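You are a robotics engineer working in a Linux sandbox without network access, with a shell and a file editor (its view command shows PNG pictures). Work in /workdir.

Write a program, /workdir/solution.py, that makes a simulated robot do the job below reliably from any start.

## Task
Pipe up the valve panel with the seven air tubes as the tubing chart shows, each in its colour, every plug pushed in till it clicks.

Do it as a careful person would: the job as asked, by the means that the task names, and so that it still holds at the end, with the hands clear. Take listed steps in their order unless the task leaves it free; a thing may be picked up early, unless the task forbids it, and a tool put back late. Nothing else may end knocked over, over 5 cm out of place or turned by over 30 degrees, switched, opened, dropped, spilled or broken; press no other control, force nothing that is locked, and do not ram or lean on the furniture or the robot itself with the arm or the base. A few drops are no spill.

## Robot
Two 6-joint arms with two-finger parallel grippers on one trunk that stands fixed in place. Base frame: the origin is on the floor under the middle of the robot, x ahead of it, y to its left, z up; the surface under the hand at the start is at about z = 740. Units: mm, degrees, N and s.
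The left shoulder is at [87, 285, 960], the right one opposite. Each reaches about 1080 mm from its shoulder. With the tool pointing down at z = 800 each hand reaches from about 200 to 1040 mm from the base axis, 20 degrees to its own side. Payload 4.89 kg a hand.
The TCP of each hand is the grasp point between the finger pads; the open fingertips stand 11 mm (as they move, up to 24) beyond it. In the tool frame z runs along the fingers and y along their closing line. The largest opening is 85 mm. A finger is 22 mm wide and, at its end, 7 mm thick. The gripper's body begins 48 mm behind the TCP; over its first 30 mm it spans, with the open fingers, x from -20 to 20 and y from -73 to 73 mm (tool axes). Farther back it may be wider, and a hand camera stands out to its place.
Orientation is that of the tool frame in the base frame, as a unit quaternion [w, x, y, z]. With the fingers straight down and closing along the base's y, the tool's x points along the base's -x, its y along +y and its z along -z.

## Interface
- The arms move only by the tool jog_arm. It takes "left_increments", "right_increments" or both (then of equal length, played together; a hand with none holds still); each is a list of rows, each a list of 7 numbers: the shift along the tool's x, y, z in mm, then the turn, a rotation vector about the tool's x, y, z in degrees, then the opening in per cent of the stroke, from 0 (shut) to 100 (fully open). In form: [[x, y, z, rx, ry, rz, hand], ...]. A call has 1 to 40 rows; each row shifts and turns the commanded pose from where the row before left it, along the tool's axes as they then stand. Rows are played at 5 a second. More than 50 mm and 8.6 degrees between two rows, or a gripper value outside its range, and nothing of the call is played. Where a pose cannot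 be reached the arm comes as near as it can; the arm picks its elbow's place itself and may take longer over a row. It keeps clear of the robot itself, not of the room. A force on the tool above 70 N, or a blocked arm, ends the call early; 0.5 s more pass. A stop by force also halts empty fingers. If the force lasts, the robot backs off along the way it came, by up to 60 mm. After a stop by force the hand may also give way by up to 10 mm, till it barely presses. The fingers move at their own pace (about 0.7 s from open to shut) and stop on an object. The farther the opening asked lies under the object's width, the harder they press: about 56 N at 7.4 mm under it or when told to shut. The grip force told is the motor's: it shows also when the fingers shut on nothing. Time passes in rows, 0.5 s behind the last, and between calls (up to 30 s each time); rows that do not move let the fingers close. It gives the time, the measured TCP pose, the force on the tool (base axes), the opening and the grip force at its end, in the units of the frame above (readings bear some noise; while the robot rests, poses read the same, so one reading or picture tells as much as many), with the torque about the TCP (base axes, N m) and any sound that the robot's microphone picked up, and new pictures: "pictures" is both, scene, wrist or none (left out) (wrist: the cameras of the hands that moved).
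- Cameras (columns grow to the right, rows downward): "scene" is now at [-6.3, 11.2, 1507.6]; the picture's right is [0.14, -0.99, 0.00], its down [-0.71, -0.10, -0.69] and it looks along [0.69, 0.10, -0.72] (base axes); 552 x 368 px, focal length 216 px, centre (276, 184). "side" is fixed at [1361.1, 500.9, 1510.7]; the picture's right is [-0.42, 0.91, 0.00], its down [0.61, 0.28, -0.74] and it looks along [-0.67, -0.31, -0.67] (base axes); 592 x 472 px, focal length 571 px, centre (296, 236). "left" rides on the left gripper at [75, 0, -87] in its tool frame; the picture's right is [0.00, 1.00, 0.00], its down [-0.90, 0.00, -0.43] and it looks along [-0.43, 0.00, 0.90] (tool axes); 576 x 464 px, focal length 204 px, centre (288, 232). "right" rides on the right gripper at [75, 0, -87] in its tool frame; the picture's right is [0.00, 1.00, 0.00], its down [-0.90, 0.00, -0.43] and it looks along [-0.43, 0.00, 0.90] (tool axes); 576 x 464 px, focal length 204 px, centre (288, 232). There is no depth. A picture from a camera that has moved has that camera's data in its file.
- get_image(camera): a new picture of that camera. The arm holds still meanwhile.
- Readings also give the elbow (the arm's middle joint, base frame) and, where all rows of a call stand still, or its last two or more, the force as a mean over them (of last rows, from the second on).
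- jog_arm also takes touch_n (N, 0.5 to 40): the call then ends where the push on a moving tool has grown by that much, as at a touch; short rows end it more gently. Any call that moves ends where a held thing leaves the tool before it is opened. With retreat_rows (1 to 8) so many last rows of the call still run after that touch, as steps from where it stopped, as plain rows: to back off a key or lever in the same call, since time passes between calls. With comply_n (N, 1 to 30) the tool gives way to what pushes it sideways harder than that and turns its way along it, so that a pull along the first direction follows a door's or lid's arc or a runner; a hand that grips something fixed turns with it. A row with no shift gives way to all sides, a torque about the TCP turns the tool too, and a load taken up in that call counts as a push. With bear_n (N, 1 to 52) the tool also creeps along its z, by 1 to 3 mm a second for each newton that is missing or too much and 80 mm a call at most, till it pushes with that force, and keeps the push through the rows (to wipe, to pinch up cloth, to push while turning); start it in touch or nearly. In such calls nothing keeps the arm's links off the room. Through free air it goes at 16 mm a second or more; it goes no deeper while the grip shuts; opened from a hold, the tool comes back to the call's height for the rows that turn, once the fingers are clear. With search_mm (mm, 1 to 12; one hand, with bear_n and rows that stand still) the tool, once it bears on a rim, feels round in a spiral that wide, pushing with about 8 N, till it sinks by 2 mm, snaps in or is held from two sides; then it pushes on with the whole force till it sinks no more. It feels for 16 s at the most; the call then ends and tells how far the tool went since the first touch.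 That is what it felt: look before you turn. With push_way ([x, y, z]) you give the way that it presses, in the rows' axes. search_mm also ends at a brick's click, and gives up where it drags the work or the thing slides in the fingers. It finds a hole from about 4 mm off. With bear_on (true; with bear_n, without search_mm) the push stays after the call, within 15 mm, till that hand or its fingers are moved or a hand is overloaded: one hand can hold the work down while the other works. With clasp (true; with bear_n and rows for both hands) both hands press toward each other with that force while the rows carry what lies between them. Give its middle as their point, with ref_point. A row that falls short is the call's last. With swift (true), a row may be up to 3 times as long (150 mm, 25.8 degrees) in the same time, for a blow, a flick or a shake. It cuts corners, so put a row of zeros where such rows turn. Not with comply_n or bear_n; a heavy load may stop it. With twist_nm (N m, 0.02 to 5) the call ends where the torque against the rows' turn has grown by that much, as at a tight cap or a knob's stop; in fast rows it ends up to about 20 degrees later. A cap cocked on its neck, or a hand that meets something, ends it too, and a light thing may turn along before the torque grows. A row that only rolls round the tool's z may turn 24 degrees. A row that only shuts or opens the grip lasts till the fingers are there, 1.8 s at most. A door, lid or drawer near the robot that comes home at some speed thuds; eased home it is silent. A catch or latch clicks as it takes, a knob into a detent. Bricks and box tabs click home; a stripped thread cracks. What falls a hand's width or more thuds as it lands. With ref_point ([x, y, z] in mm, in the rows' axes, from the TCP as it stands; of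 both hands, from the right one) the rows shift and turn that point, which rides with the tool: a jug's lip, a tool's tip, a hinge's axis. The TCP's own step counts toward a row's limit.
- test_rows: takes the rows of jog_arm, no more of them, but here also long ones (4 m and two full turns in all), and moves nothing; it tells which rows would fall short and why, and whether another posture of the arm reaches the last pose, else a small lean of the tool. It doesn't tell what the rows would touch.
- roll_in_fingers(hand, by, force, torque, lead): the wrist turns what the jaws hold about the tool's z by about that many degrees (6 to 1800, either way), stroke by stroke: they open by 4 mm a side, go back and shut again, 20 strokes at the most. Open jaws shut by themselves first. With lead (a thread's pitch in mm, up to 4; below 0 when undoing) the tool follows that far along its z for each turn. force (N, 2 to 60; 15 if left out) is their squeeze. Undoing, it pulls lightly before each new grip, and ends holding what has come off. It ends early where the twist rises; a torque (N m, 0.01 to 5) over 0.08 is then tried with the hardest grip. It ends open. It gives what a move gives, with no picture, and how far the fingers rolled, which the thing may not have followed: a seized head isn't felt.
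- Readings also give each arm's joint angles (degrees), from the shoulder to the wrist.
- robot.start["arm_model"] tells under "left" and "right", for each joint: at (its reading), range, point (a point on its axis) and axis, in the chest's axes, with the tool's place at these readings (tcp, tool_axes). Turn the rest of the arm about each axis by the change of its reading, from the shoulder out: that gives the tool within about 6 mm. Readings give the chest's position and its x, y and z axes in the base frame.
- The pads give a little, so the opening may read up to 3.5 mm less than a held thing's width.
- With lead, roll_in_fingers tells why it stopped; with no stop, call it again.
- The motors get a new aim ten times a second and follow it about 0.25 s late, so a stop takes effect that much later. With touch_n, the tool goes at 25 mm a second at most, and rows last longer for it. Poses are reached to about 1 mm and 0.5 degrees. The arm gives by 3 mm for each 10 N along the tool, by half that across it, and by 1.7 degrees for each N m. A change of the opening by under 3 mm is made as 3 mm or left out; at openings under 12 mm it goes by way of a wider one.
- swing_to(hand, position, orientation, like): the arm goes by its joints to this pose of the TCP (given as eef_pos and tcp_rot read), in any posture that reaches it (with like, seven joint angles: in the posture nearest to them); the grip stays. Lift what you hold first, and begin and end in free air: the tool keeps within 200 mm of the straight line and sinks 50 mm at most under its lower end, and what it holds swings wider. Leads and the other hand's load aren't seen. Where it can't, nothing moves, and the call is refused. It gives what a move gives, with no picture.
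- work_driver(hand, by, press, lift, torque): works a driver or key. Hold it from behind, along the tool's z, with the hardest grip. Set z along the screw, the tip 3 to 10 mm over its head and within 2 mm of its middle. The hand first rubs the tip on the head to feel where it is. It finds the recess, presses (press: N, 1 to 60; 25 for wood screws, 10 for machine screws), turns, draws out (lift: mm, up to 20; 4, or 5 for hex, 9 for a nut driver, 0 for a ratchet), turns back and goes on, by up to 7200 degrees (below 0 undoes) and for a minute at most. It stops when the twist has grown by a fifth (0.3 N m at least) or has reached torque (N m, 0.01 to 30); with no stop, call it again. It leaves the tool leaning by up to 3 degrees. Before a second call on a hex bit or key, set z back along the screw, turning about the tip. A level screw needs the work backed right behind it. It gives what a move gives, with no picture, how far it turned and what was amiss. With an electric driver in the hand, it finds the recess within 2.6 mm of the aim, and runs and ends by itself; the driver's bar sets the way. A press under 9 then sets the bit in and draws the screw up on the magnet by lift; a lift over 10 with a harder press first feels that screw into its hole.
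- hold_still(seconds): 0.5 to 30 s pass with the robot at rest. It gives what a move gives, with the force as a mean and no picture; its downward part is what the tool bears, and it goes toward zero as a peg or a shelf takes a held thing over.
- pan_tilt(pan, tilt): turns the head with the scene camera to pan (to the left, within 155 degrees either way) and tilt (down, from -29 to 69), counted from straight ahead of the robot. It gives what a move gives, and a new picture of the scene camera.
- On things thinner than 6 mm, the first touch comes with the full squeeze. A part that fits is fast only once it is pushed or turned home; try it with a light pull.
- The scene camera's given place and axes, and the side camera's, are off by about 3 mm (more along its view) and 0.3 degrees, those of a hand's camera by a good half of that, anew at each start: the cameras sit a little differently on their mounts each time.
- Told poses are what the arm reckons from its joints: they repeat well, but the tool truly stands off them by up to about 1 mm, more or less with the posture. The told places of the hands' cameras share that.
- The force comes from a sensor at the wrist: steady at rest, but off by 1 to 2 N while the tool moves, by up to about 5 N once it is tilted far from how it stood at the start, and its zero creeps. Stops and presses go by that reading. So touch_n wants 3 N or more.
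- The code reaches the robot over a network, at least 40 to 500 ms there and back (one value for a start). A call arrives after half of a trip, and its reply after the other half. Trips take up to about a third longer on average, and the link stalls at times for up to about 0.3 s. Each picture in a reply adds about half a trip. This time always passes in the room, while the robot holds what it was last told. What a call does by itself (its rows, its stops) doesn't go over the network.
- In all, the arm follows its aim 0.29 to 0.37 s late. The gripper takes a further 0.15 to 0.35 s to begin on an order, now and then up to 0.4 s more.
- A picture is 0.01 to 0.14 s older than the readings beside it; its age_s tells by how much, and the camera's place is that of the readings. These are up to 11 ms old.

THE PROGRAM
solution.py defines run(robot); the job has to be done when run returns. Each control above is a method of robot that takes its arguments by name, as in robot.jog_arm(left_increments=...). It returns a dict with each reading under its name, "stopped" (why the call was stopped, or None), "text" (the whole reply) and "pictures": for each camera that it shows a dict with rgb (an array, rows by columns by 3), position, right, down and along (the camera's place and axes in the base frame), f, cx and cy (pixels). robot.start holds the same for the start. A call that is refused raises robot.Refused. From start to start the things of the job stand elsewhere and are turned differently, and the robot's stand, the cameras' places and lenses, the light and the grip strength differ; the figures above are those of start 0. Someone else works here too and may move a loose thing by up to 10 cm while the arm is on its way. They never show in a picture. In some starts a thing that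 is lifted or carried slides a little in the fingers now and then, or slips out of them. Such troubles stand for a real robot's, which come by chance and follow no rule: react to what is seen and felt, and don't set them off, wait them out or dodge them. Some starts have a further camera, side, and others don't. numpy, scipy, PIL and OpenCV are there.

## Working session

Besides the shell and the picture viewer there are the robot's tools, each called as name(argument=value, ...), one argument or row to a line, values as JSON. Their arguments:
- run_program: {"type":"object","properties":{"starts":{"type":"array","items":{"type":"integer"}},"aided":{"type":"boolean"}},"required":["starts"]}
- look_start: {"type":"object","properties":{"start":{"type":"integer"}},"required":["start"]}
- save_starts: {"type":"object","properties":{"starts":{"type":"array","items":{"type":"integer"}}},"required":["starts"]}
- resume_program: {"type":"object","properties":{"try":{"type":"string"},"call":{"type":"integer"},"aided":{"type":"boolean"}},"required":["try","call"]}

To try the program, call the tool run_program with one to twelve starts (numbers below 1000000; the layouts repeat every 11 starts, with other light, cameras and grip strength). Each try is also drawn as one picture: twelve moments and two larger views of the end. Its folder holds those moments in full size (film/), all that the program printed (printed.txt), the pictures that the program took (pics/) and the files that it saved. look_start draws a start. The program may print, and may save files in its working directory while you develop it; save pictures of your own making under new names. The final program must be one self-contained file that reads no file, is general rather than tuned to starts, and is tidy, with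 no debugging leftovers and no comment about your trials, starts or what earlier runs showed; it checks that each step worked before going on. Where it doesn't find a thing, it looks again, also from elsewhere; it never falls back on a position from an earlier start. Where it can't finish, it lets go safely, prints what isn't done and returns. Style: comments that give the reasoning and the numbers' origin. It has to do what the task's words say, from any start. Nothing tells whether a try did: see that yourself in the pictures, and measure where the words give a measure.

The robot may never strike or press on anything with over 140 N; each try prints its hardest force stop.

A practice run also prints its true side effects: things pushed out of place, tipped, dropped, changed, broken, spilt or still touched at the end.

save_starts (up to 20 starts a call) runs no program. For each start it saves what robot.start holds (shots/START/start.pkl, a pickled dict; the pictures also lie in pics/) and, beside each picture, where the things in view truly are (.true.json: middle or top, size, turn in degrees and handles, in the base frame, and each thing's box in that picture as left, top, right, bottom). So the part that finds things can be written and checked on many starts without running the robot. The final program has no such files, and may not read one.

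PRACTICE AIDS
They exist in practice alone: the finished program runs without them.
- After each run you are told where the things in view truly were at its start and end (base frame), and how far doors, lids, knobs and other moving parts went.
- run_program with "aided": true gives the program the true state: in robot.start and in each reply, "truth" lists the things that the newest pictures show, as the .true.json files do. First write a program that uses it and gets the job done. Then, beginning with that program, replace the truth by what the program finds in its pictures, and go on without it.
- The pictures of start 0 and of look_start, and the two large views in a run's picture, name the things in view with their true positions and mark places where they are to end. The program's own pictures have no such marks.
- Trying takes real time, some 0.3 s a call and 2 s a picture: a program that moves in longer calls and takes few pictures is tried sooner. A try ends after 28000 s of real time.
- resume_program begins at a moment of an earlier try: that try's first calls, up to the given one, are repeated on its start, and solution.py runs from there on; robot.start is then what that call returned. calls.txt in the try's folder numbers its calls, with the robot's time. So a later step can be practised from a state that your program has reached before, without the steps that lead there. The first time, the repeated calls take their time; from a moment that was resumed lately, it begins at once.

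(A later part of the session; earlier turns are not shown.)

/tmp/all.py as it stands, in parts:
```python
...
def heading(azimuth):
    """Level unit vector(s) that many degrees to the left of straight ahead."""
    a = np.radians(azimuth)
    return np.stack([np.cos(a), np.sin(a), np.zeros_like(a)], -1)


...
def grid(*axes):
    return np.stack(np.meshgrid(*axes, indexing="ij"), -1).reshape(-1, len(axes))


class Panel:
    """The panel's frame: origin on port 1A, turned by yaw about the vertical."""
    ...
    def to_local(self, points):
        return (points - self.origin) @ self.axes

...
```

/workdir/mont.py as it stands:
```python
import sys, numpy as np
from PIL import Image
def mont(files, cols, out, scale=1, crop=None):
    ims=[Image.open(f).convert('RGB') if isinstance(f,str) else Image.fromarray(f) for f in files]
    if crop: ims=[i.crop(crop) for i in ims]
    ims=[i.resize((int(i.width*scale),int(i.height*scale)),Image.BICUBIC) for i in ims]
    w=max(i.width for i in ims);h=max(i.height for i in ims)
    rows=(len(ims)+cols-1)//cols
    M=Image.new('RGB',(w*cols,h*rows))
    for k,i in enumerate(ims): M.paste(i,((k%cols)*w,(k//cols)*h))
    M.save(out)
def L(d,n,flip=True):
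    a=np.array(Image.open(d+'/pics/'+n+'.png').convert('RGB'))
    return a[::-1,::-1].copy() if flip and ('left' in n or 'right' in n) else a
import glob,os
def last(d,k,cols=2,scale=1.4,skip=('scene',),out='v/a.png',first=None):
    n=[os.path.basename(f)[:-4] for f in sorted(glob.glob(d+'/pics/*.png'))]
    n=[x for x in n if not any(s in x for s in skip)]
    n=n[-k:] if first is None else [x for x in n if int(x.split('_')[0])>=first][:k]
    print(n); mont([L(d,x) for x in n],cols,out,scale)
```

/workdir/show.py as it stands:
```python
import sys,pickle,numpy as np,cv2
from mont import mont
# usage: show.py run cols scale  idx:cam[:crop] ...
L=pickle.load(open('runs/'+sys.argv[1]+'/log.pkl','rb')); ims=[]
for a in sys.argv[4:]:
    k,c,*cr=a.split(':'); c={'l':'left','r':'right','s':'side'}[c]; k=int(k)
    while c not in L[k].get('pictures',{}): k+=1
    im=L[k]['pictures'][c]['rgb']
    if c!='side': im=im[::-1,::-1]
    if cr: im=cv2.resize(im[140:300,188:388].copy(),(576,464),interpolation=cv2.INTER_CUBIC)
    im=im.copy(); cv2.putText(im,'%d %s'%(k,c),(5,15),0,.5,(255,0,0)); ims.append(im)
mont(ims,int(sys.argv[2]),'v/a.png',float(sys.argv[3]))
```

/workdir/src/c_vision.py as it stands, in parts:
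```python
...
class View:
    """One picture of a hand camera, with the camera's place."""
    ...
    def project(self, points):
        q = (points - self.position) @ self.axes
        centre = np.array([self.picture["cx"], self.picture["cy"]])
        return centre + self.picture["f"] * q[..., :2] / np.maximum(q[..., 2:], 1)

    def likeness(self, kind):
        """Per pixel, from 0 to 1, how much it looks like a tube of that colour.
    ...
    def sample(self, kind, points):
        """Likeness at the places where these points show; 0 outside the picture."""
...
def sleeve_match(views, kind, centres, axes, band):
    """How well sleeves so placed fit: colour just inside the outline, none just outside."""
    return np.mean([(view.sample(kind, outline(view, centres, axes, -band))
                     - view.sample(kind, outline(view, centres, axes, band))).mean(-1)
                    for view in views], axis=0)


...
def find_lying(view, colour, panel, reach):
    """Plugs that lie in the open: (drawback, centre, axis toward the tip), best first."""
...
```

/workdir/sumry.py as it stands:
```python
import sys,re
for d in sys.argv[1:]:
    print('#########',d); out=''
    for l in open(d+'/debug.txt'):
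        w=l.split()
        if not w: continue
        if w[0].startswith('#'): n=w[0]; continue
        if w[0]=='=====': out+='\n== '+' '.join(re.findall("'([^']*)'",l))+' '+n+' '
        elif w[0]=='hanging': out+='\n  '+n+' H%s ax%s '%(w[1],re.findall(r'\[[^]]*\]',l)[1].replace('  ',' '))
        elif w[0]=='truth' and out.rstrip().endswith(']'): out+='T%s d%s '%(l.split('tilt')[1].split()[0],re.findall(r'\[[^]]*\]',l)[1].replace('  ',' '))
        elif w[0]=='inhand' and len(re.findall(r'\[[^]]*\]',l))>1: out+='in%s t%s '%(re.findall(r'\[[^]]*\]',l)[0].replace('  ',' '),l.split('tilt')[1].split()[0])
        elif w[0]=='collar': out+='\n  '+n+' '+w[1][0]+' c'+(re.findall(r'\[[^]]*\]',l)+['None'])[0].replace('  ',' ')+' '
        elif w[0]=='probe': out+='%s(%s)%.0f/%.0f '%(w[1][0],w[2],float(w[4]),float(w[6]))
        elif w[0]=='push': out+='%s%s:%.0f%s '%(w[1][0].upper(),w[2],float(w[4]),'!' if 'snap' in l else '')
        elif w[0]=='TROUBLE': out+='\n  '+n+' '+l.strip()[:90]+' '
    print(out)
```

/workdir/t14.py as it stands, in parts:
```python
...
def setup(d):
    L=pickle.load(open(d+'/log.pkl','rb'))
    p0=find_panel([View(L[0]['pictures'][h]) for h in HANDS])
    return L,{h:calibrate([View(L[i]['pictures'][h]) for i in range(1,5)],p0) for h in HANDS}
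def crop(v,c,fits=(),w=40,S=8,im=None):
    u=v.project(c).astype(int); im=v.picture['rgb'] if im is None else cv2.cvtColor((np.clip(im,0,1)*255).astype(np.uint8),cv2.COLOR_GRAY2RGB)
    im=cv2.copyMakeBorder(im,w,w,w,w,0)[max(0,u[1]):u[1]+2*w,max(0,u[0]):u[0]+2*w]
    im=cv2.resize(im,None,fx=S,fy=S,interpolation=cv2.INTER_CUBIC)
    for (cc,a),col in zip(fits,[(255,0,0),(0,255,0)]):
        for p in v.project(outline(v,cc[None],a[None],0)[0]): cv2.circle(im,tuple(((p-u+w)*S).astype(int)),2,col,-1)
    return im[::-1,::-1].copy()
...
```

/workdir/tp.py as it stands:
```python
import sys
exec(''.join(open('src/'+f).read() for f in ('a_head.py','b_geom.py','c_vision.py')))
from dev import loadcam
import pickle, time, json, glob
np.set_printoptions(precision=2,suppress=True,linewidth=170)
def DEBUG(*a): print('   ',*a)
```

```bash
cd /workdir; cp solution.py /tmp/solution_024.py; for s in 11 13 17 18 20; do echo "--- $s"; grep -n -B3 -A3 TROUBLE runs/024_start$s/debug.txt | cut -c1-235; done
```

```text
--- 11
131-#74 216.2 plug_in:782 R [664.9  70.  892.7] err [ 0.2 -0.3  0.1] az -0 ln 35.0 F [-0.2, -0.1, -0.7] gap 12.7  
132-#76 223.5 plug_in:785 L [853.8 103.2 847.7] err [-0.2 -0.7 -0.9] az -60 ln 42.1 F [-3.3, 0.5, 0.4] gap 2.4  
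133-#76 223.5 plug_in:785 R [780.7  11.7 852.1] err [ 0.1  0.2 -0.5] az -0 ln 35.1 F [-0.3, -0.3, -1.0] gap 12.7  
134:      TROUBLE the plug slipped from the left hand
135-#78 226.1 recover:920 L [853.6 103.5 855.8] err [-0.3 -0.1 -0.4] az -60 ln 42.1 F [-3.1, 0.1, 0.2] gap 2.4  
136-#78 226.1 recover:920 R [780.7  11.5 859.8] err [ 0.  -0.1 -0.6] az -0 ln 35.1 F [-0.1, -0.3, -1.3] gap 12.7  
137-#79 229.9 recover:922 L [738.6 162.9 888.9] err [0.6 0.2 0.3] az -60 ln 41.8 F [-2.6, 0.1, 0.0] gap 2.4  
--
200-#120 362.8 pick:687 R [653.   85.2 763.7] err [0.  0.1 0.3] az 82 ln 0.0 F [0.4, -0.4, 1.1] gap 12.7  
201-#121 366.8 pick:693 R [ 667.8  192.7 1037.3] err [ -10.2  -60.6 -111.9] az 81 ln 0.1 F [0.5, -0.2, -0.6] gap 12.7  
202-#122 368.0 pick:693 R [ 668.1  193.2 1039.8] err [  -9.9  -60.1 -109.4] az 81 ln 0.6 F [0.2, -0.2, -0.9] gap 12.7  
203:      TROUBLE a hand fell 125 mm short of its aim
204-#124 370.6 recover:933 L [668.7 647.3 986.7] err [-0.4 -0.1  0. ] az -30 ln 0.0 F [0.0, -0.6, 0.0] gap 40.5  
205-#125 373.6 take_tube:750 R [ 603.6   28.6 1157.2] err [-0.3 -0.2  0.5] az 60 ln 0.1 F [0.2, 0.1, -0.5] gap 12.7  
206-#126 378.2 sight_hanging:704 L [658.3 138.1 935.5] err [-0.4 -0.5 -1.2] az -112 ln 25.1 F [-0.5, 0.3, 0.5] gap 85.3  
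--- 13
345-      lying blue 0.96 [657.3 360.5 747. ] 91.15 0.98 0.0 0.37 False 1.5
346-#225 606.5 pick:669 R [ 618.7 -533.4  985.4] err [-0.5 -0.5 -0.6] az 30 ln -0.0 F [-0.1, -0.5, -0.8] gap 22.4  
347-#226 610.7 pick:674 L [659.5 357.1 843. ] err [ 1.3  0.  -1. ] az -90 ln 0.1 F [0.7, 0.4, 0.0] gap 22.4  
348:      TROUBLE the plug is not where it seemed to be
349-#228 613.0 recover:933 L [658.6 356.8 987.5] err [-0.1 -0.3  0. ] az -90 ln 0.1 F [0.9, 0.4, -0.3] gap 40.5  
350-#229 614.6 recover:933 R [ 619.2 -533.1  985.6] err [ 0.2 -0.  -0.4] az 30 ln -0.1 F [0.2, -0.5, -0.7] gap 40.5  
351-#230 619.0 choose:649 L [639.4 188.3 987.2] err [ 0.2 -0.2 -0.3] az -0 ln 4.9 F [0.4, 0.3, -0.3] gap 40.5  
--
359-      lying blue 0.97 [657.2 360.4 747. ] 91.05 0.99 0.0 0.29 False 1.19
360-#233 626.8 pick:669 R [ 619.3 -532.9  985.8] err [ 0.1 -0.  -0.2] az 30 ln -0.1 F [0.3, -0.1, -0.9] gap 40.5  
361-#234 631.0 pick:674 L [657.5 360.9 843.4] err [ 0.3  0.5 -0.6] az -89 ln 0.1 F [0.9, 0.2, 0.3] gap 21.1  
362:      TROUBLE the plug is not where it seemed to be
363-#236 633.3 recover:933 L [657.  360.6 987.4] err [-0.3  0.  -0.1] az -89 ln 0.1 F [0.4, 0.1, -0.1] gap 40.5  
364-#237 634.4 recover:933 R [ 619.7 -532.5  986. ] err [ 0.4  0.4 -0. ] az 30 ln -0.1 F [0.0, -0.3, -1.1] gap 40.5  
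365-#238 638.8 choose:649 L [639.4 188.3 987.1] err [ 0.2 -0.2 -0.4] az -0 ln 4.9 F [0.6, 0.4, -0.1] gap 40.5  
--- 17
448-         inhand left ahead/side/down [ 0.3 -0.6  4.4] tilt 8 expected tilt 7.26 
449-#295 827.1 plug_in:782 L [735.8 248.  889.4] err [-0.7  0.2 -1. ] az -85 ln 33.0 F [-0.4, 0.1, -0.2] gap 2.4  
450-#295 827.1 plug_in:782 R [705.6 164.  885. ] err [ 0.1 -0.5  0.2] az -0 ln 35.1 F [0.9, -2.2, 0.7] gap 12.7  
451:      TROUBLE the plug slipped from the left hand
452-#297 829.0 let_go:738 L [735.9 247.8 889.8] err [-0.3 -0.1 -0.2] az -85 ln 33.0 F [-0.4, 0.7, 0.2] gap 50.0  
453-#298 830.4 let_go:739 L [730.5 312.6 899.9] err [-0.4 -0.1 -0.1] az -85 ln 33.1 F [0.4, 0.9, -0.3] gap 50.0  
454-#299 832.1 recover:933 L [730.1 432.3 989.6] err [-0.6 -0.3  0.7] az -85 ln 33.1 F [0.3, 0.5, -0.2] gap 40.0  
--- 18
461-         inhand left ahead/side/down [1.6 0.6 2.3] tilt 9 expected tilt 12.55 
462-#303 793.0 plug_in:782 L [685.8 196.6 889.5] err [0.2 0.3 0.4] az -85 ln 33.1 F [0.1, 0.0, 2.3] gap 2.5  
463-#303 793.0 plug_in:782 R [655.6 113.2 884.4] err [ 0.9  0.  -0.1] az 0 ln 35.0 F [-0.1, 0.0, -0.9] gap 12.7  
464:      TROUBLE the plug slipped from the left hand
465-#305 794.8 let_go:738 L [685.9 196.3 889.5] err [ 0.2 -0.1  0.3] az -85 ln 33.1 F [-0.4, 0.2, 2.7] gap 49.6  
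466-#306 796.1 let_go:739 L [680.4 261.5 898.5] err [ 0.3  0.3 -0.7] az -85 ln 33.2 F [0.1, -0.1, 2.6] gap 49.6  
467-#307 797.9 recover:933 L [680.3 381.  988.1] err [ 0.1 -0.3  0.6] az -85 ln 33.2 F [0.2, 0.4, 1.8] gap 39.5  
--- 20
363-#231 605.5 pick:687 R [684.5  65.  765.1] err [0.  0.  0.1] az 76 ln -0.3 F [-0.3, -0.1, 0.1] gap 12.7  
364-#232 609.0 pick:693 R [ 706.7  162.1 1023.5] err [ -18.2  -68.4 -126.6] az 76 ln 0.3 F [-0.2, -0.2, -0.9] gap 12.7  
365-#233 609.9 pick:693 R [ 706.5  162.7 1025.3] err [ -18.4  -67.8 -124.8] az 76 ln 0.4 F [-0.7, -0.8, -0.6] gap 12.7  
366:      TROUBLE a hand fell 143 mm short of its aim
367-#235 611.8 recover:933 L [719.  598.1 987.7] err [0.3 0.1 0.6] az -30 ln 0.0 F [0.3, -1.3, 0.8] gap 40.5  
368-#236 614.5 take_tube:750 R [ 653.8  -21.3 1156.5] err [ 0.3 -0.4 -0.3] az 60 ln 0.1 F [-0.3, 0.2, -0.6] gap 12.3  
369-#237 618.8 sight_hanging:704 L [708.8  89.3 935.9] err [ 0.5  0.4 -0.9] az -112 ln 25.0 F [-1.5, -0.8, -1.2] gap 85.1  
```

View /workdir/runs/024_start16/film.png

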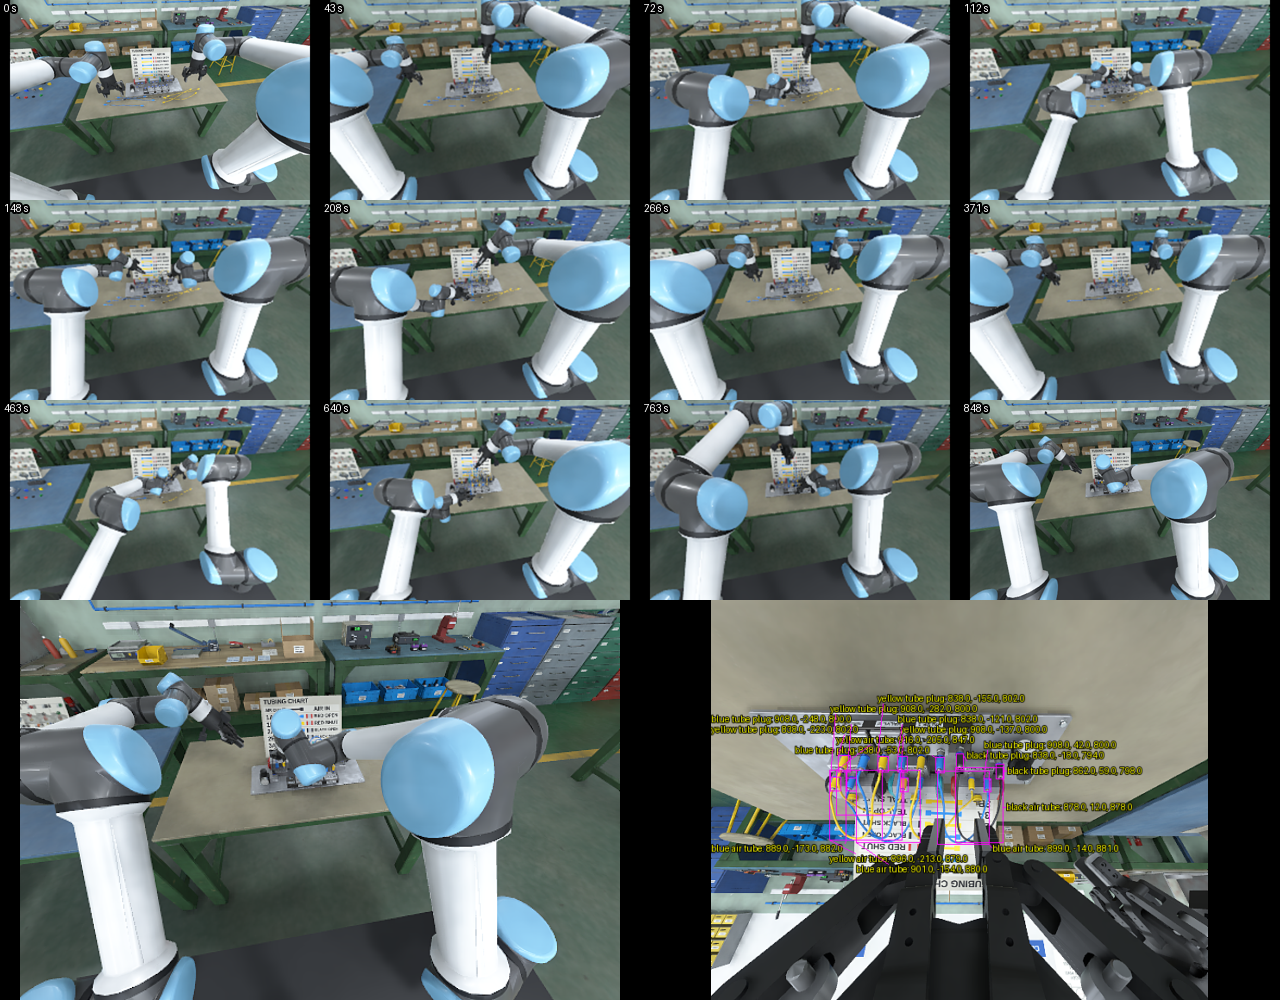

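```bash
cd /workdir; python - <<'EOF'
import pickle
for s,k in ((11,121),(20,232)):
    L=pickle.load(open('runs/024_start%d/log.pkl'%s,'rb')); o=L[k]
    print(s,[ (k_,v) for k_,v in o.items() if k_ not in ('pictures','truth','text') and not k_.startswith(('left','chest'))])
L=pickle.load(open('runs/024_start18/log.pkl','rb'))
print([(i,o['stopped']) for i,o in enumerate(L) if o.get('stopped') and 'limit' in o['stopped']])
EOF
grep -n -B6 -A6 "limit" runs/024_start18/debug.txt | cut -c1-200; python sumry.py runs/024_start* > v/sum24.txt; grep " r c" v/sum24.txt | sed 's/in\[[^]]*\]//; s/c\[[^]]*\]//' | awk '/\(6\)|\(-6\)|52:[0-9]* / || !/!.*!/' | cut -c1-170; grep -c " r c" v/sum24.txt; grep -o "[LR][0-9][0-9]:[0-9]*!" v/sum24.txt | cut -c2-3 | sort | uniq -c
```

```text
11 [('stopped', None), ('time', 366.8), ('right_eef_pos', [667.8, 192.7, 1037.3]), ('right_tcp_rot', [0.002, -0.65, 0.76, -0.001]), ('right_contact_force', [0.5, -0.2, -0.6]), ('right_ft_torque', [0.02, 0.08, -0.01]), ('right_finger_gap', 12.7), ('right_gripper_force', 45.9), ('right_joint angles', [36.3, 66.3, 0.0, 1.5, 68.0, 90.1, -44.8]), ('right_elbow', [369.1, -183.9, 1131.1]), ('right hand out of reach, approached as far as the arm can', 'row 15 (row 15: joint 3 at its end (1 is at the shoulder); short by 22.0 mm and 0.0 degrees)'), ("right joints allow a turn about the tool's z of", [220.0, -130.0]), ('head pan, tilt', [3.8, 46.1])]
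20 [('stopped', None), ('time', 609.0), ('right_eef_pos', [706.7, 162.1, 1023.5]), ('right_tcp_rot', [0.003, -0.616, 0.788, 0.001]), ('right_contact_force', [-0.2, -0.2, -0.9]), ('right_ft_torque', [0.02, -0.03, 0.01]), ('right_finger_gap', 12.7), ('right_gripper_force', 45.5), ('right_joint angles', [33.1, 67.6, 0.0, 1.1, 69.0, 89.8, -42.9]), ('right_elbow', [385.0, -200.0, 1122.0]), ('right hand out of reach, approached as far as the arm can', 'row 14 (row 14: joint 3 at its end (1 is at the shoulder); short by 8.0 mm and 0.0 degrees)'), ("right joints allow a turn about the tool's z of", [210.0, -130.0]), ('head pan, tilt', [8.7, 34.4])]
[(140, 'stopped in row 3 (right hand): the force on the tool passed its limit at 70 N (the readings are from after the stop); the commanded pose is now the measured one')]
218-#136 345.6 push:865 R [ 851.9 -155.6  828.3] err [-0.4  0.3 -1.6] az 55 ln 37.1 F [0.0, 0.4, -2.6] gap 21.3  
219-#137 347.2 push:866 R [ 852.3 -156.1  828.5] err [ 0.2 -0.3 -0.7] az 55 ln 37.1 F [0.7, -0.1, -2.1] gap 12.7  
220-#138 349.7 press:835 R [ 852.  -156.8  826.5] err [0. 0. 0.] az 56 ln 38.2 F [0.8, 1.3, 33.4] gap 12.7  
221-      push right 34 depth 13.95 
222-#139 352.3 press:835 R [ 851.8 -157.1  826.1] err [0. 0. 0.] az 55 ln 39.4 F [-1.1, 0.8, 42.3] gap 12.7  
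223-      push right 43 depth 14.35 
224:#140 353.4 press:835 R [ 852.  -156.3  820.2] err [0. 0. 0.] az 55 ln 39.5 F [-2.4, 0.7, 1.4] gap 12.7 snap stopped in row 3 (right hand): the force on the tool passed its limit at 70 N (the readi
225-      push right 52 depth 20.25 snap
226-#141 355.0 push:864 R [ 852.8 -156.4  819.3] err [ 0.8 -0.1 -0.9] az 55 ln 39.5 F [-0.4, 1.3, -1.6] gap 21.7  
227-#142 355.9 push:865 R [ 851.9 -156.5  825.8] err [-0.1 -0.2 -0.7] az 55 ln 39.5 F [-0.2, 0.8, -2.7] gap 21.7  
228-#143 357.5 push:866 R [ 851.9 -156.4  825.8] err [-0.1 -0.  -0.4] az 55 ln 39.5 F [0.5, 0.5, -2.8] gap 12.7  
229-#144 360.1 press:835 R [ 851.9 -157.2  824.7] err [0. 0. 0.] az 56 ln 41.6 F [-0.3, 2.5, 33.1] gap 12.7  
230-      push right 34 depth 15.75 snap
  #121 r   t1 l(0)8/6 r(0)5/2 L34:14! R34:5 R43:7 R52:10 R34:14 R43:14 R52:20! R34:16! 
77
     91 34
     48 43
     17 52
```

```bash
cd /workdir; sed -n 338,372p runs/024_start13/debug.txt | cut -c1-150; python show.py 024_start13 3 0.75 226:l 234:l 242:l
```

```text
#222 598.6 choose:649 R [ 638.  -392.9  985.5] err [-0.7 -0.1 -0.5] az 0 ln 4.9 F [-0.3, 0.0, -1.0] gap 22.4  
      lying blue 0.96 [658.1 360.6 747. ] 90.64 0.98 0.0 0.32 False 1.33
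#223 600.9 choose:649 L [638.3  37.6 987.3] err [ 0.1 -0.9 -0.2] az -20 ln -0.0 F [1.6, 0.4, -0.4] gap 22.4  
#223 600.9 choose:649 R [ 638.1 -242.5  985.6] err [ 0.1  0.3 -0.4] az 20 ln -0.1 F [-0.6, -1.1, -0.6] gap 22.4  
      lying blue 0.93 [658.2 357.1 747. ] 90.29 0.99 0.09 0.26 False 1.09
#224 604.3 choose:649 L [740.6 327.6 987.3] err [ 0.4 -0.3 -0.2] az -30 ln 0.0 F [0.7, 0.0, -0.1] gap 22.4  
#224 604.3 choose:649 R [ 739.6 -522.3  986.4] err [0.4 0.1 0.4] az 30 ln -0.0 F [-0.6, 0.5, -1.1] gap 22.4  
      lying blue 0.96 [657.3 360.5 747. ] 91.15 0.98 0.0 0.37 False 1.5
#225 606.5 pick:669 R [ 618.7 -533.4  985.4] err [-0.5 -0.5 -0.6] az 30 ln -0.0 F [-0.1, -0.5, -0.8] gap 22.4  
#226 610.7 pick:674 L [659.5 357.1 843. ] err [ 1.3  0.  -1. ] az -90 ln 0.1 F [0.7, 0.4, 0.0] gap 22.4  
      TROUBLE the plug is not where it seemed to be
#228 613.0 recover:933 L [658.6 356.8 987.5] err [-0.1 -0.3  0. ] az -90 ln 0.1 F [0.9, 0.4, -0.3] gap 40.5  
#229 614.6 recover:933 R [ 619.2 -533.1  985.6] err [ 0.2 -0.  -0.4] az 30 ln -0.1 F [0.2, -0.5, -0.7] gap 40.5  
#230 619.0 choose:649 L [639.4 188.3 987.2] err [ 0.2 -0.2 -0.3] az -0 ln 4.9 F [0.4, 0.3, -0.3] gap 40.5  
#230 619.0 choose:649 R [ 638.3 -393.1  985.9] err [-0.4 -0.3 -0.1] az 0 ln 5.1 F [-0.3, -0.4, -0.9] gap 40.5  
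      lying blue 0.95 [658.  359.8 747. ] 90.06 0.97 0.0 0.28 False 1.16
#231 621.3 choose:649 L [637.6  38.5 987.2] err [-0.6 -0.  -0.3] az -20 ln 0.0 F [0.8, 0.8, -0.2] gap 40.5  
#231 621.3 choose:649 R [ 638.2 -243.   986.2] err [ 0.2 -0.2  0.2] az 20 ln 0.1 F [-0.4, -0.8, -0.8] gap 40.5  
      lying blue 0.93 [658.2 357.7 747. ] 91.57 0.98 0.07 0.21 False 0.91
#232 624.7 choose:649 L [740.3 327.4 986.8] err [ 0.1 -0.5 -0.7] az -30 ln 0.0 F [0.5, 0.1, -0.2] gap 40.5  
#232 624.7 choose:649 R [ 739.1 -522.7  985.7] err [-0.1 -0.3 -0.3] az 30 ln -0.1 F [-0.5, 0.5, -0.2] gap 40.5  
      lying blue 0.97 [657.2 360.4 747. ] 91.05 0.99 0.0 0.29 False 1.19
#233 626.8 pick:669 R [ 619.3 -532.9  985.8] err [ 0.1 -0.  -0.2] az 30 ln -0.1 F [0.3, -0.1, -0.9] gap 40.5  
#234 631.0 pick:674 L [657.5 360.9 843.4] err [ 0.3  0.5 -0.6] az -89 ln 0.1 F [0.9, 0.2, 0.3] gap 21.1  
      TROUBLE the plug is not where it seemed to be
#236 633.3 recover:933 L [657.  360.6 987.4] err [-0.3  0.  -0.1] az -89 ln 0.1 F [0.4, 0.1, -0.1] gap 40.5  
#237 634.4 recover:933 R [ 619.7 -532.5  986. ] err [ 0.4  0.4 -0. ] az 30 ln -0.1 F [0.0, -0.3, -1.1] gap 40.5  
#238 638.8 choose:649 L [639.4 188.3 987.1] err [ 0.2 -0.2 -0.4] az -0 ln 4.9 F [0.6, 0.4, -0.1] gap 40.5  
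#238 638.8 choose:649 R [ 638.7 -393.2  986.8] err [ 0.  -0.4  0.8] az 0 ln 5.1 F [-0.3, -0.4, -1.1] gap 40.5  
      lying blue 0.94 [658.4 360.  747. ] 90.08 0.97 0.0 0.33 False 1.39
#239 641.1 choose:649 L [638.   37.5 986.6] err [-0.2 -1.  -0.9] az -20 ln -0.0 F [0.7, 0.4, 0.2] gap 40.5  
#239 641.1 choose:649 R [ 638.8 -242.6  987.1] err [0.8 0.2 1.1] az 20 ln 0.0 F [-0.9, -0.6, -0.8] gap 40.5  
      lying blue 0.95 [658.5 357.4 747. ] 90.57 0.99 0.08 0.28 False 1.16
#240 644.4 choose:649 L [740.4 327.2 986.7] err [ 0.2 -0.7 -0.8] az -30 ln 0.0 F [0.9, -0.1, 0.3] gap 40.5  
#240 644.4 choose:649 R [ 740.1 -523.2  985.9] err [ 0.9 -0.8 -0.1] az 30 ln -0.1 F [-0.5, 0.2, -0.8] gap 40.5  
```

View /workdir/v/a.png

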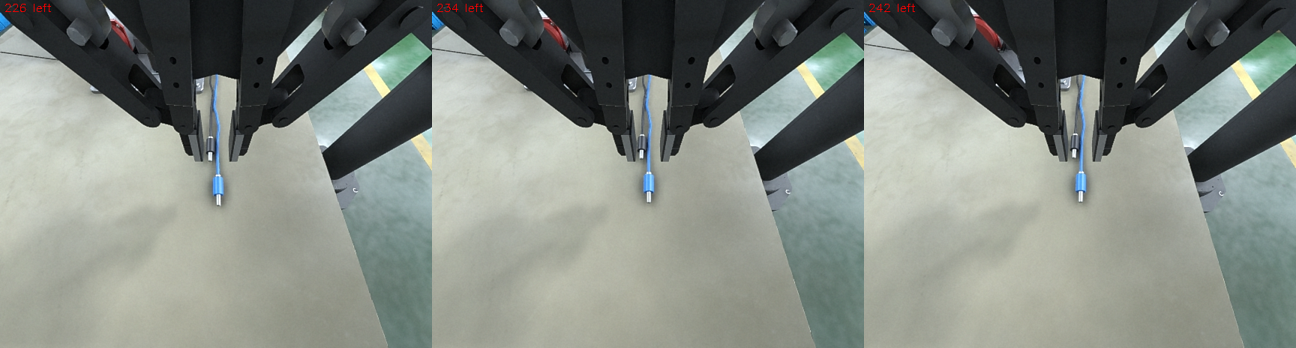

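```bash
cd /workdir; cat > t25.py <<'EOF'
from t14 import *
L,C=setup('runs/024_start13'); panel,mount=C['left']
v=View(L[226]['pictures']['left'],mount); c=np.array([657.5,360.7,747]); axis=heading(90.)
beside = grid(np.arange(-12, 13, 3), np.r_[-19:-10:2, 11:20:2]) @ [axis, np.cross(Z, axis)] + c
for k in ('blue','yellow','black'): print(k,(v.sample(k,beside-3*Z)>0.5).mean())
u=v.project(c).astype(int); print(v.rgb[u[1],u[0]-30:u[0]+31:3].astype(int).T)
mont([crop(v,c,w=60,S=4),crop(v,c,w=60,S=4,im=v.likeness('black'))],2,'v/a.png')
EOF
python t25.py; for s in $(seq 11 21); do echo -n "$s: "; python sumry.py runs/024_start$s | grep -o "[LR][0-9][0-9]:[0-9]*!" | cut -c2-3 | sort | uniq -c | tr '\n' ' '; python - <<EOF
import pickle
L=pickle.load(open('runs/024_start$s/log.pkl','rb')); print('grip',max(o.get('left_gripper_force',0) for o in L[:60]),max(o.get('right_gripper_force',0) for o in L[:60]))
EOF
done; for s in 17 18; do grep -B14 TROUBLE runs/024_start$s/debug.txt | cut -c1-150; done
```

```text
blue 0.0
yellow 0.0
black 0.4777777777777778
[[168 163 166 163 157 142 124  96 125 121  93  74  79 112 128 149 158 167 170 173 177]
 [170 166 171 166 160 146 125 117 198 193 173 155 104 118 133 152 162 170 174 177 181]
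 [158 155 158 155 150 136 120 144 255 253 251 245 138 111 124 143 152 157 163 163 168]]
11:       7 34       5 43       2 52 grip 46.5 46.2
12:      11 34       3 43 grip 61.6 61.2
13:      10 34       1 43       3 52 grip 46.2 46.7
14:       6 34       7 43       1 52 grip 48.6 48.4
15:       9 34       4 43       1 52 grip 56.3 56.2
16:       8 34       5 43       1 52 grip 62.4 62.1
17:       8 34       3 43       3 52 grip 61.1 61.4
18:       7 34       7 43       1 52 grip 56.2 56.1
19:      10 34       3 43       1 52 grip 55.5 55.2
20:       8 34       5 43       2 52 grip 46.4 46.2
21:       7 34       5 43       2 52 grip 49.3 49.4
#284 806.5 take_tube:766 R [ 684.2   31.7 1106.2] err [-0.5 -0.5 -0.5] az 60 ln 35.1 F [1.9, -3.5, -2.7] gap 12.7  
#286 808.2 let_go:738 L [683.   88.  856.9] err [ 0.1  0.  -0. ] az -60 ln 75.1 F [-0.8, 0.9, -0.7] gap 50.0  
#287 809.6 let_go:739 L [650.8 144.6 867.2] err [0.2 0.2 0.3] az -60 ln 75.1 F [-0.4, 1.1, -0.6] gap 50.0  
#288 813.4 sight_hanging:704 L [709.9 128.6 938.8] err [ 0.7 -0.4 -0.1] az -112 ln 25.0 F [0.0, -0.1, -0.6] gap 85.3  
#289 815.4 sight_hanging:704 L [685.4 132.9 938.8] err [ 0.6 -0.1 -0.1] az -86 ln 24.9 F [-0.3, 0.5, 0.2] gap 85.3  
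#290 817.4 sight_hanging:704 L [661.4 125.8 938.5] err [ 0.3 -0.1 -0.4] az -60 ln 25.0 F [-0.4, 1.6, -0.7] gap 85.3  
      hanging 0.75 [677.5  79.9 854.9] [  2.1  -7.3 -56.8] discord 0.29 least 0.64 drift 0.0
         truth [678.0, 77.0, 844.0] tilt 8 truth-est [ 0.2 -2.  -4. ]
#292 820.3 take_hanging:725 L [653.4 122.7 873.3] err [-0.1  0.1  0.3] az -60 ln 40.4 F [0.0, 1.3, -0.1] gap 45.1  
#293 822.1 take_hanging:726 L [673.4  87.6 873.4] err [ 0.1 -0.2  0.4] az -60 ln 40.4 F [-0.2, 1.7, -0.2] gap 45.1  
#294 823.8 take_hanging:727 L [673.3  87.6 873.4] err [-0.  -0.1  0.2] az -60 ln 40.3 F [0.0, 1.4, -0.5] gap 12.7  
         inhand left ahead/side/down [ 0.3 -0.6  4.4] tilt 8 expected tilt 7.26 
#295 827.1 plug_in:782 L [735.8 248.  889.4] err [-0.7  0.2 -1. ] az -85 ln 33.0 F [-0.4, 0.1, -0.2] gap 2.4  
#295 827.1 plug_in:782 R [705.6 164.  885. ] err [ 0.1 -0.5  0.2] az -0 ln 35.1 F [0.9, -2.2, 0.7] gap 12.7  
      TROUBLE the plug slipped from the left hand
#292 771.3 take_tube:766 R [ 634.   -20.3 1105.6] err [-0.2 -0.6  0.3] az 60 ln 34.9 F [0.0, 1.2, -3.2] gap 12.7  
#294 773.0 let_go:738 L [631.5  36.1 855.6] err [-0.1 -0.2  0.1] az -60 ln 75.0 F [1.1, -0.9, 5.0] gap 50.0  
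#295 774.4 let_go:739 L [598.9  92.7 865.1] err [-0.3  0.  -0.4] az -60 ln 75.0 F [1.4, -1.0, 5.2] gap 50.0  
#296 778.1 sight_hanging:704 L [659.1  77.3 937.3] err [ 0.6  0.1 -0.2] az -112 ln 24.9 F [0.3, 1.1, 2.1] gap 85.1  
#297 780.1 sight_hanging:704 L [634.2  80.9 938. ] err [ 0.1 -0.3  0.5] az -86 ln 25.1 F [0.3, 0.2, 2.3] gap 85.1  
#298 782.2 sight_hanging:704 L [611.1  74.  938. ] err [ 0.7 -0.   0.5] az -60 ln 24.9 F [-0.5, 0.6, 3.0] gap 85.1  
      hanging 0.64 [625.   26.2 854.2] [  1.8 -13.3 -55.7] discord 0.75 least 0.61 drift 0.0
         truth [626.0, 26.0, 846.0] tilt 9 truth-est [ 0.8  1.4 -1.4]
#300 785.6 take_hanging:725 L [600.4  69.9 871.1] err [-0.1 -0.5 -0.3] az -60 ln 45.7 F [0.0, -0.2, 4.0] gap 45.2  
#301 787.2 take_hanging:726 L [619.6  35.7 871. ] err [-0.8 -0.  -0.4] az -60 ln 45.7 F [0.1, -0.1, 4.1] gap 45.2  
#302 789.6 take_hanging:727 L [619.5  35.9 870.9] err [-0.6  0.2 -0.3] az -60 ln 45.6 F [0.0, -0.4, 4.1] gap 12.7  
         inhand left ahead/side/down [1.6 0.6 2.3] tilt 9 expected tilt 12.55 
#303 793.0 plug_in:782 L [685.8 196.6 889.5] err [0.2 0.3 0.4] az -85 ln 33.1 F [0.1, 0.0, 2.3] gap 2.5  
#303 793.0 plug_in:782 R [655.6 113.2 884.4] err [ 0.9  0.  -0.1] az 0 ln 35.0 F [-0.1, 0.0, -0.9] gap 12.7  
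      TROUBLE the plug slipped from the left hand
```

View /workdir/v/a.png

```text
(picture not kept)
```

```bash
cd /workdir; grep -c "pop" runs/024_start*/debug.txt | tr '\n' ' '; echo; for s in $(seq 11 21); do echo -n "$s black lying: "; grep "lying black" runs/024_start$s/debug.txt | awk '{printf "%s/%s ", $3, $(NF-2)}'; echo -n " | hanging: "; awk '/=====/{c=$2} /hanging [0-9]/{ if (c=="black") printf "%s/%s/%s ", $2,$(NF-2),$(NF-4)}' runs/024_start$s/debug.txt; echo -n " | looks: "; grep -c "sight_hanging" runs/024_start$s/debug.txt; done; grep -h " hanging [0-9]" runs/024_start*/debug.txt | awk '$(NF)>0.5 || $(NF-4)>2.5 || $(NF-2)<0.6*$2' | cut -c1-140; grep -h "coarse\|calib" runs/024_start*/debug.txt | awk '/coarse/{printf "\n%s ",$2} /calib/{printf "%s%s%s%s %s ",$2,$3,$4,$5,$NF}'
```

```text
runs/024_start11/debug.txt:0 runs/024_start12/debug.txt:0 runs/024_start13/debug.txt:0 runs/024_start14/debug.txt:0 runs/024_start15/debug.txt:0 runs/024_start16/debug.txt:0 runs/024_start17/debug.txt:0 runs/024_start18/debug.txt:0 runs/024_start19/debug.txt:0 runs/024_start20/debug.txt:0 runs/024_start21/debug.txt:0 
11 black lying: 0.48/0.16 0.58/0.06 0.53/0.1 0.48/0.1 0.48/0.2 0.92/0.0 0.47/0.5 0.45/0.09 0.59/0.23 0.95/0.0  | hanging: 0.82/0.69/1.18 0.62/0.53/0.38  | looks: 51
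12 black lying: 0.96/0.0 0.51/0.22 0.65/0.18 0.6/0.19 0.53/0.11 0.82/0.0  | hanging: 0.98/0.97/0.55 0.78/0.75/0.2  | looks: 42
13 black lying: 0.67/0.06 0.54/0.29 0.53/0.0 0.51/0.0 0.5/0.0 0.48/0.07 0.47/0.21 0.68/0.13 0.65/0.17 0.63/0.19 0.62/0.24 0.61/0.13 0.58/0.5 0.46/0.21 0.5/0.06  | hanging: 0.99/0.97/0.38 0.9/0.88/0.63  | looks: 42
14 black lying: 0.92/0.0 0.87/0.0 0.55/0.12 0.49/0.19 0.81/0.0 0.61/0.23 0.51/0.16 0.51/0.1 0.93/0.0  | hanging: 0.88/0.85/0.15 0.77/0.69/0.12  | looks: 42
15 black lying: 0.92/0.0 0.9/0.0 0.65/0.18 0.64/0.26 0.61/0.2 0.61/0.2 0.61/0.0 0.61/0.0 0.59/0.03 0.46/0.18 0.93/0.0  | hanging: 0.74/0.63/0.55 0.66/0.63/0.64  | looks: 42
16 black lying: 0.97/0.0 0.93/0.0 0.78/0.0 0.58/0.23 0.54/0.24 0.77/0.0  | hanging: 0.96/0.92/0.2 0.93/0.81/0.11  | looks: 45
17 black lying: 0.93/0.0 0.58/0.17 0.57/0.11 0.47/0.11 0.55/0.08 0.47/0.11 0.9/0.0  | hanging: 0.78/0.74/0.85 0.75/0.64/0.29 0.62/0.49/0.77  | looks: 48
18 black lying: 0.95/0.0 0.87/0.13 0.7/0.27 0.57/0.18 0.55/0.1 0.83/0.16 0.67/0.29 0.46/0.36 0.96/0.0  | hanging: 0.86/0.81/0.52 0.64/0.61/0.75 0.74/0.56/0.01  | looks: 45
19 black lying: 0.85/0.0 0.83/0.0 0.64/0.27 0.58/0.32 0.8/0.0 0.56/0.12 0.84/0.0  | hanging: 0.88/0.79/0.29 0.6/0.55/0.42  | looks: 42
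20 black lying: 0.95/0.0 0.66/0.32 0.6/0.1 0.56/0.1 0.53/0.24 0.48/0.1 0.48/0.12 0.95/0.0  | hanging: 0.99/0.97/0.3 0.98/0.95/0.1  | looks: 45
21 black lying: 0.9/0.0 0.89/0.0 0.61/0.11 0.58/0.11 0.56/0.11 0.5/0.17 0.45/0.24 0.69/0.0 0.92/0.0  | hanging: 0.58/0.35/0.4 0.59/0.49/0.12  | looks: 45
      hanging 0.98 [ 585.1 -112.4  855.8] [ -1.4   1.9 -57.2] discord 0.75 least 0.93 drift 0.72
      hanging 0.51 [712.1  20.9 857.3] [  5.6  -7.8 -56.5] discord 1.22 least -0.08 drift 10.06
      hanging 0.92 [687.3  85.1 858.2] [ -0.3   4.5 -57.1] discord 0.32 least 0.8 drift 0.6

0.73 [12,10,10,9] 0.1 [13,11,9,10] 0.08 
0.99 [10,10,8,10] 0.1 [13,11,9,10] 0.1 
0.86 [12,9,8,10] 0.11 [13,11,11,10] 0.28 
0.84 [10,10,6,10] 0.08 [13,11,6,10] 0.09 
0.99 [11,10,9,8] 0.1 [13,10,11,8] 0.09 
0.71 [11,11,9,11] 0.14 [12,10,10,8] 0.1 
0.92 [10,10,9,10] 0.09 [12,10,9,8] 0.09 
0.84 [12,10,8,11] 0.12 [12,11,8,10] 0.09 
0.97 [12,7,5,7] 0.13 [12,9,8,10] 0.09 
0.96 [10,10,12,9] 0.11 [12,10,10,10] 0.09 
0.83 [10,10,7,10] 0.12 [12,10,9,7] 0.16 
```

```bash
cd /workdir; cat t9.py; diff <(cat src/a_head.py src/b_geom.py src/c_vision.py src/d_arms.py src/e_job.py src/dbg.py) /tmp/solution_024.py && echo "src unchanged since run 024"; grep -h inhand runs/024_start*/debug.txt | awk 'NF<16' | sed 's/.*down \[//; s/\].*//' | python -c "
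import sys,numpy as np
a=np.array([l.split() for l in sys.stdin],float); print(len(a),a.mean(0).round(2),a.std(0).round(2),a.min(0),a.max(0))"
```

```text
from tp import *
import tp
from mont import mont
tp.DEBUG=lambda *a:None
ims=[]
for d in sorted(glob.glob('runs/010_*')):
    L=pickle.load(open(d+'/log.pkl','rb'))
    p0=find_panel([View(L[0]['pictures'][h]) for h in HANDS])
    T=[t for o in L for t in o.get('truth',[]) if 'plug' in t['name']]
    row=[]
    for h in HANDS:
        panel,mount=calibrate([View(L[i]['pictures'][h]) for i in range(1,5)],p0)
        for k in (5,6):
            v=View(L[k]['pictures'][h],mount); im=v.picture['rgb'].copy(); t0=time.time(); out=[]
            for col in ('blue','yellow','black'):
                for dr,c,a in find_lying(v,col,panel,420 if k==5 else 220):
                    u,w=v.project(np.array([c,c+30*a])); cv2.line(im,tuple(u.astype(int)),tuple(w.astype(int)),(255,0,0),1); cv2.putText(im,'%.1f'%dr,(int(u[0])-8,int(u[1])-9),0,.4,(255,0,255))
                    e=min([np.array(t['centre'])-c-7*a for t in T if t['name'].startswith(col)],key=np.linalg.norm)
                    out.append('%s%.0f'%(col[:3],np.linalg.norm(e[:2])))
            print(d,h,k,'%.1fs'%(time.time()-t0),' '.join(out))
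            if k==5: row.append(im[:300])
    ims+=row
mont(ims[:8],2,'v/a.png',1.4);mont(ims[8:],2,'v/b.png',1.4)
src unchanged since run 024
209 [0.02 0.08 1.  ] [1.06 0.52 1.12] [-2.6 -1.2 -1.5] [3.4 1.9 4.4]
```

```bash
cd /workdir; cat > lying.py <<'EOF'
from t14 import *
out=[]
for d in sys.argv[1:]:
    L,C=setup(d); col=None; n=0
    for l in open(d+'/debug.txt'):
        w=l.split()
        if not w: continue
        if w[0]=='=====': col=w[1]; n+=1
        if w[0][0]=='#' and w[2].split(':')[0] in ('choose','pick'):
            k=int(w[0][1:]); h={'L':'left','R':'right'}[w[3]]
            if h not in L[k].get('pictures',{}): continue
            kind=w[2].split(':')[0]
            if kind=='choose' and n not in (1,4,7): continue
            T=[t for t in L[k].get('truth',[]) if 'plug' in t['name']]
            out.append(dict(d=d,k=k,h=h,col=col,kind=kind,T=T,pic=L[k]['pictures'][h],mount=C[h][1],panel=(C[h][0].origin,C[h][0].yaw)))
pickle.dump(out,open('v/lying.pkl','wb')); print(len(out))
EOF
python lying.py runs/024_start* runs/022_start*; cat > t26.py <<'EOF'
from t14 import *
import collections
R=collections.defaultdict(list)
for c in pickle.load(open('v/lying.pkl','rb')):
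    if c['col']!='black' and not (c['h']=='left' and c['kind']=='choose'): continue
    v=View(c['pic'],c['mount']); panel=Panel(*c['panel'])
    T=[np.array(t['centre']) for t in c['T'] if t['name'].startswith('black')]
    for dr,ce,ax in find_lying(v,'black',panel,420 if c['kind']=='choose' else 220):
        e=min([np.linalg.norm((t-ce-7*ax)[:2]) for t in T] or [99])
        m=sleeve_match([v],'black',ce[None],ax[None],2.5)[0]; p=sleeve_match([v],'plain black',ce[None],ax[None],2.)[0]
        R[c['d'][-2:]].append((e<6,c['kind'][0]+('!' if c['col']=='black' else ''),m,p,dr,e))
for d,r in R.items():
    print(d,'TRUE',' '.join('%s%.0f/%.0f/%.1f'%(k,m*100,p*100,dr) for t,k,m,p,dr,e in r if t and '!' in k), '| all true min m %.2f p %.2f'%tuple(np.min([(m,p) for t,k,m,p,dr,e in r if t],0)))
    f=sorted([x for x in r if not x[0]],key=lambda x:x[4])
    print('     false',len(f),' '.join('%s%.0f/%.0f/%.1f(%.0f)'%(k,m*100,p*100,dr,e) for t,k,m,p,dr,e in f[:4]),' max p %.2f'%max([x[3] for x in f] or [0]))
EOF
python t26.py
```

```text
242
11 TRUE c!92/28/0.1 c!47/26/5.7 p!95/27/0.1 | all true min m 0.47 p 0.25
     false 9 c53/21/1.7(113) c48/7/3.5(89) c!48/3/3.6(66) c!48/12/3.6(95)  max p 0.28
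12 TRUE c!96/29/0.2 c!65/16/3.9 p!82/22/0.2 | all true min m 0.53 p 0.06
     false 6 c!60/10/1.2(679) c54/7/3.3(75) c!53/9/3.8(145) c49/10/4.1(48)  max p 0.20
13 TRUE c!67/39/0.6 c!58/21/4.9 p!50/32/0.7 | all true min m 0.50 p 0.21
     false 27 c!48/25/0.8(9) c70/28/1.3(29) c59/25/1.4(27) c58/25/1.6(61)  max p 0.28
14 TRUE c!87/25/0.1 c!92/32/0.4 c!81/30/0.4 p!93/20/0.1 | all true min m 0.81 p 0.20
     false 8 c51/32/1.9(154) c!51/9/3.7(85) c!49/5/4.0(115) c59/9/4.1(101)  max p 0.32
15 TRUE c!92/21/0.1 c!90/19/0.1 p!93/20/0.1 | all true min m 0.74 p 0.15
     false 11 c!46/5/1.6(671) c50/17/3.5(66) c!65/8/3.6(134) c!61/10/3.7(110)  max p 0.17
16 TRUE c!97/34/0.0 c!93/25/0.1 c!78/22/0.2 p!77/35/0.2 | all true min m 0.77 p 0.18
     false 11 c!58/11/1.4(620) c53/24/1.5(40) c58/15/2.0(166) c45/26/2.4(130)  max p 0.26
17 TRUE c!93/30/0.3 p!90/30/0.1 | all true min m 0.58 p 0.21
     false 7 c!58/7/3.6(156) c45/6/3.6(34) c!55/28/3.8(13) c!47/9/3.8(172)  max p 0.28
18 TRUE c!95/40/0.0 c!87/20/3.2 c!83/25/3.5 p!96/34/0.0 | all true min m 0.83 p 0.17
     false 9 c48/23/0.8(95) c51/23/1.5(29) c!57/2/3.6(121) c!70/3/4.0(106)  max p 0.23
19 TRUE c!85/30/0.3 c!83/21/1.5 c!80/22/1.2 p!84/27/0.2 | all true min m 0.79 p 0.14
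     false 12 c52/1/1.9(90) c50/4/2.3(127) c48/1/3.3(42) c49/-0/3.6(50)  max p 0.05
20 TRUE c!95/28/0.1 p!95/32/0.1 | all true min m 0.93 p 0.28
     false 9 c57/21/0.6(25) c!48/7/1.0(754) c51/19/1.8(160) c!60/3/4.0(121)  max p 0.21
21 TRUE c!89/35/0.1 c!90/34/0.5 c!69/29/0.8 p!92/28/0.1 | all true min m 0.69 p 0.24
     false 10 c51/25/3.3(164) c63/23/3.4(165) c64/25/3.5(58) c62/26/3.6(62)  max p 0.26
t0 TRUE c!98/37/0.0 c!49/26/5.0 p!91/33/0.1 | all true min m 0.49 p 0.26
     false 7 c76/26/0.7(91) c!63/9/1.4(691) c!45/4/3.6(86) c!53/5/3.8(85)  max p 0.50
t1 TRUE c!49/26/4.6 c!68/21/3.7 p!98/30/0.0 p!86/33/0.1 | all true min m 0.49 p 0.21
     false 13 c!57/10/0.7(677) c!48/4/2.0(287) c!75/6/3.5(74) c!72/6/3.6(80)  max p 0.10
t3 TRUE c!95/36/0.0 c!89/25/0.1 c!86/33/0.6 p!91/32/0.1 | all true min m 0.85 p 0.22
     false 9 c55/3/3.6(171) c!63/4/3.7(182) c!64/5/3.8(172) c!55/10/3.8(150)  max p 0.11
t5 TRUE c!95/22/0.1 c!95/25/0.2 c!92/19/0.8 p!96/21/0.0 c!97/24/0.0 c!92/20/0.1 c!89/17/0.6 p!72/26/0.3 c!97/25/0.0 c!93/22/0.1 c!90/17/0.5 c!97/25/0.0 c!94/20/0.1 c!88/15/0.4 c!88/24/0.1 c!78/24/0.7 p!74/25/0.3 c!97/24/0.0 c!95/21/0.1 c!92/16/0.6 c!96/25/0.0 c!92/21/0.1 c!91/14/0.4 c!88/25/0.1 c!79/24/0.7 p!91/16/0.1 | all true min m 0.72 p 0.12
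     false 70 c!63/13/0.5(677) c!63/13/0.6(676) c!51/9/1.2(672) c54/9/1.5(56)  max p 0.25
t6 TRUE c!94/45/0.2 c!50/27/4.4 c!48/33/3.5 p!96/40/0.0 | all true min m 0.48 p 0.27
     false 12 c!50/40/3.1(137) c!61/29/3.5(56) c48/30/3.6(143) c56/30/3.6(143)  max p 0.40
t9 TRUE  | all true min m 0.88 p 0.27
     false 11 c53/4/3.4(80) c50/8/3.5(84) c65/7/3.6(143) c56/12/3.9(133)  max p 0.12
```

```bash
cd /workdir; cat > t27.py <<'EOF'
from t14 import *
ims=[]; done=set()
for c in pickle.load(open('v/lying.pkl','rb')):
    s=c['d'][-2:]
    if c['col']!='black' or s not in ('13','t5','12'): continue
    v=View(c['pic'],c['mount']); panel=Panel(*c['panel'])
    T=[np.array(t['centre']) for t in c['T'] if t['name'].startswith('black')]
    for dr,ce,ax in find_lying(v,'black',panel,420 if c['kind']=='choose' else 220)[:2]:
        e=min([np.linalg.norm((t-ce-7*ax)[:2]) for t in T] or [99])
        key=(s,c['kind'],e>600)
        if (s=='13' or e>600) and key not in done:
            done.add(key); print(s,c['k'],c['h'],panel.to_local(ce),e,dr)
            w=30 if c['kind']=='choose' else 50
            ims+=[crop(v,ce,[(ce,ax)],w=w,S=150//w),crop(v,ce,w=w,S=150//w,im=v.likeness('black')),crop(v,ce,w=w,S=150//w,im=v.likeness('plain black'))]
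mont(ims,6,'v/a.png',0.8)
EOF
python t27.py
```

```text
12 259 right [  54.81 -696.8   -50.5 ] 679.3932792690439 1.235534644972594
13 284 left [-70.91 348.05 -50.5 ] 1.2397472435246526 0.5556191848870456
13 286 left [-72.31 349.84 -50.5 ] 1.223816269427433 0.7249684395613905
t5 279 right [  56.05 -696.82  -50.5 ] 633.6242668148475 1.8775997788180718
```

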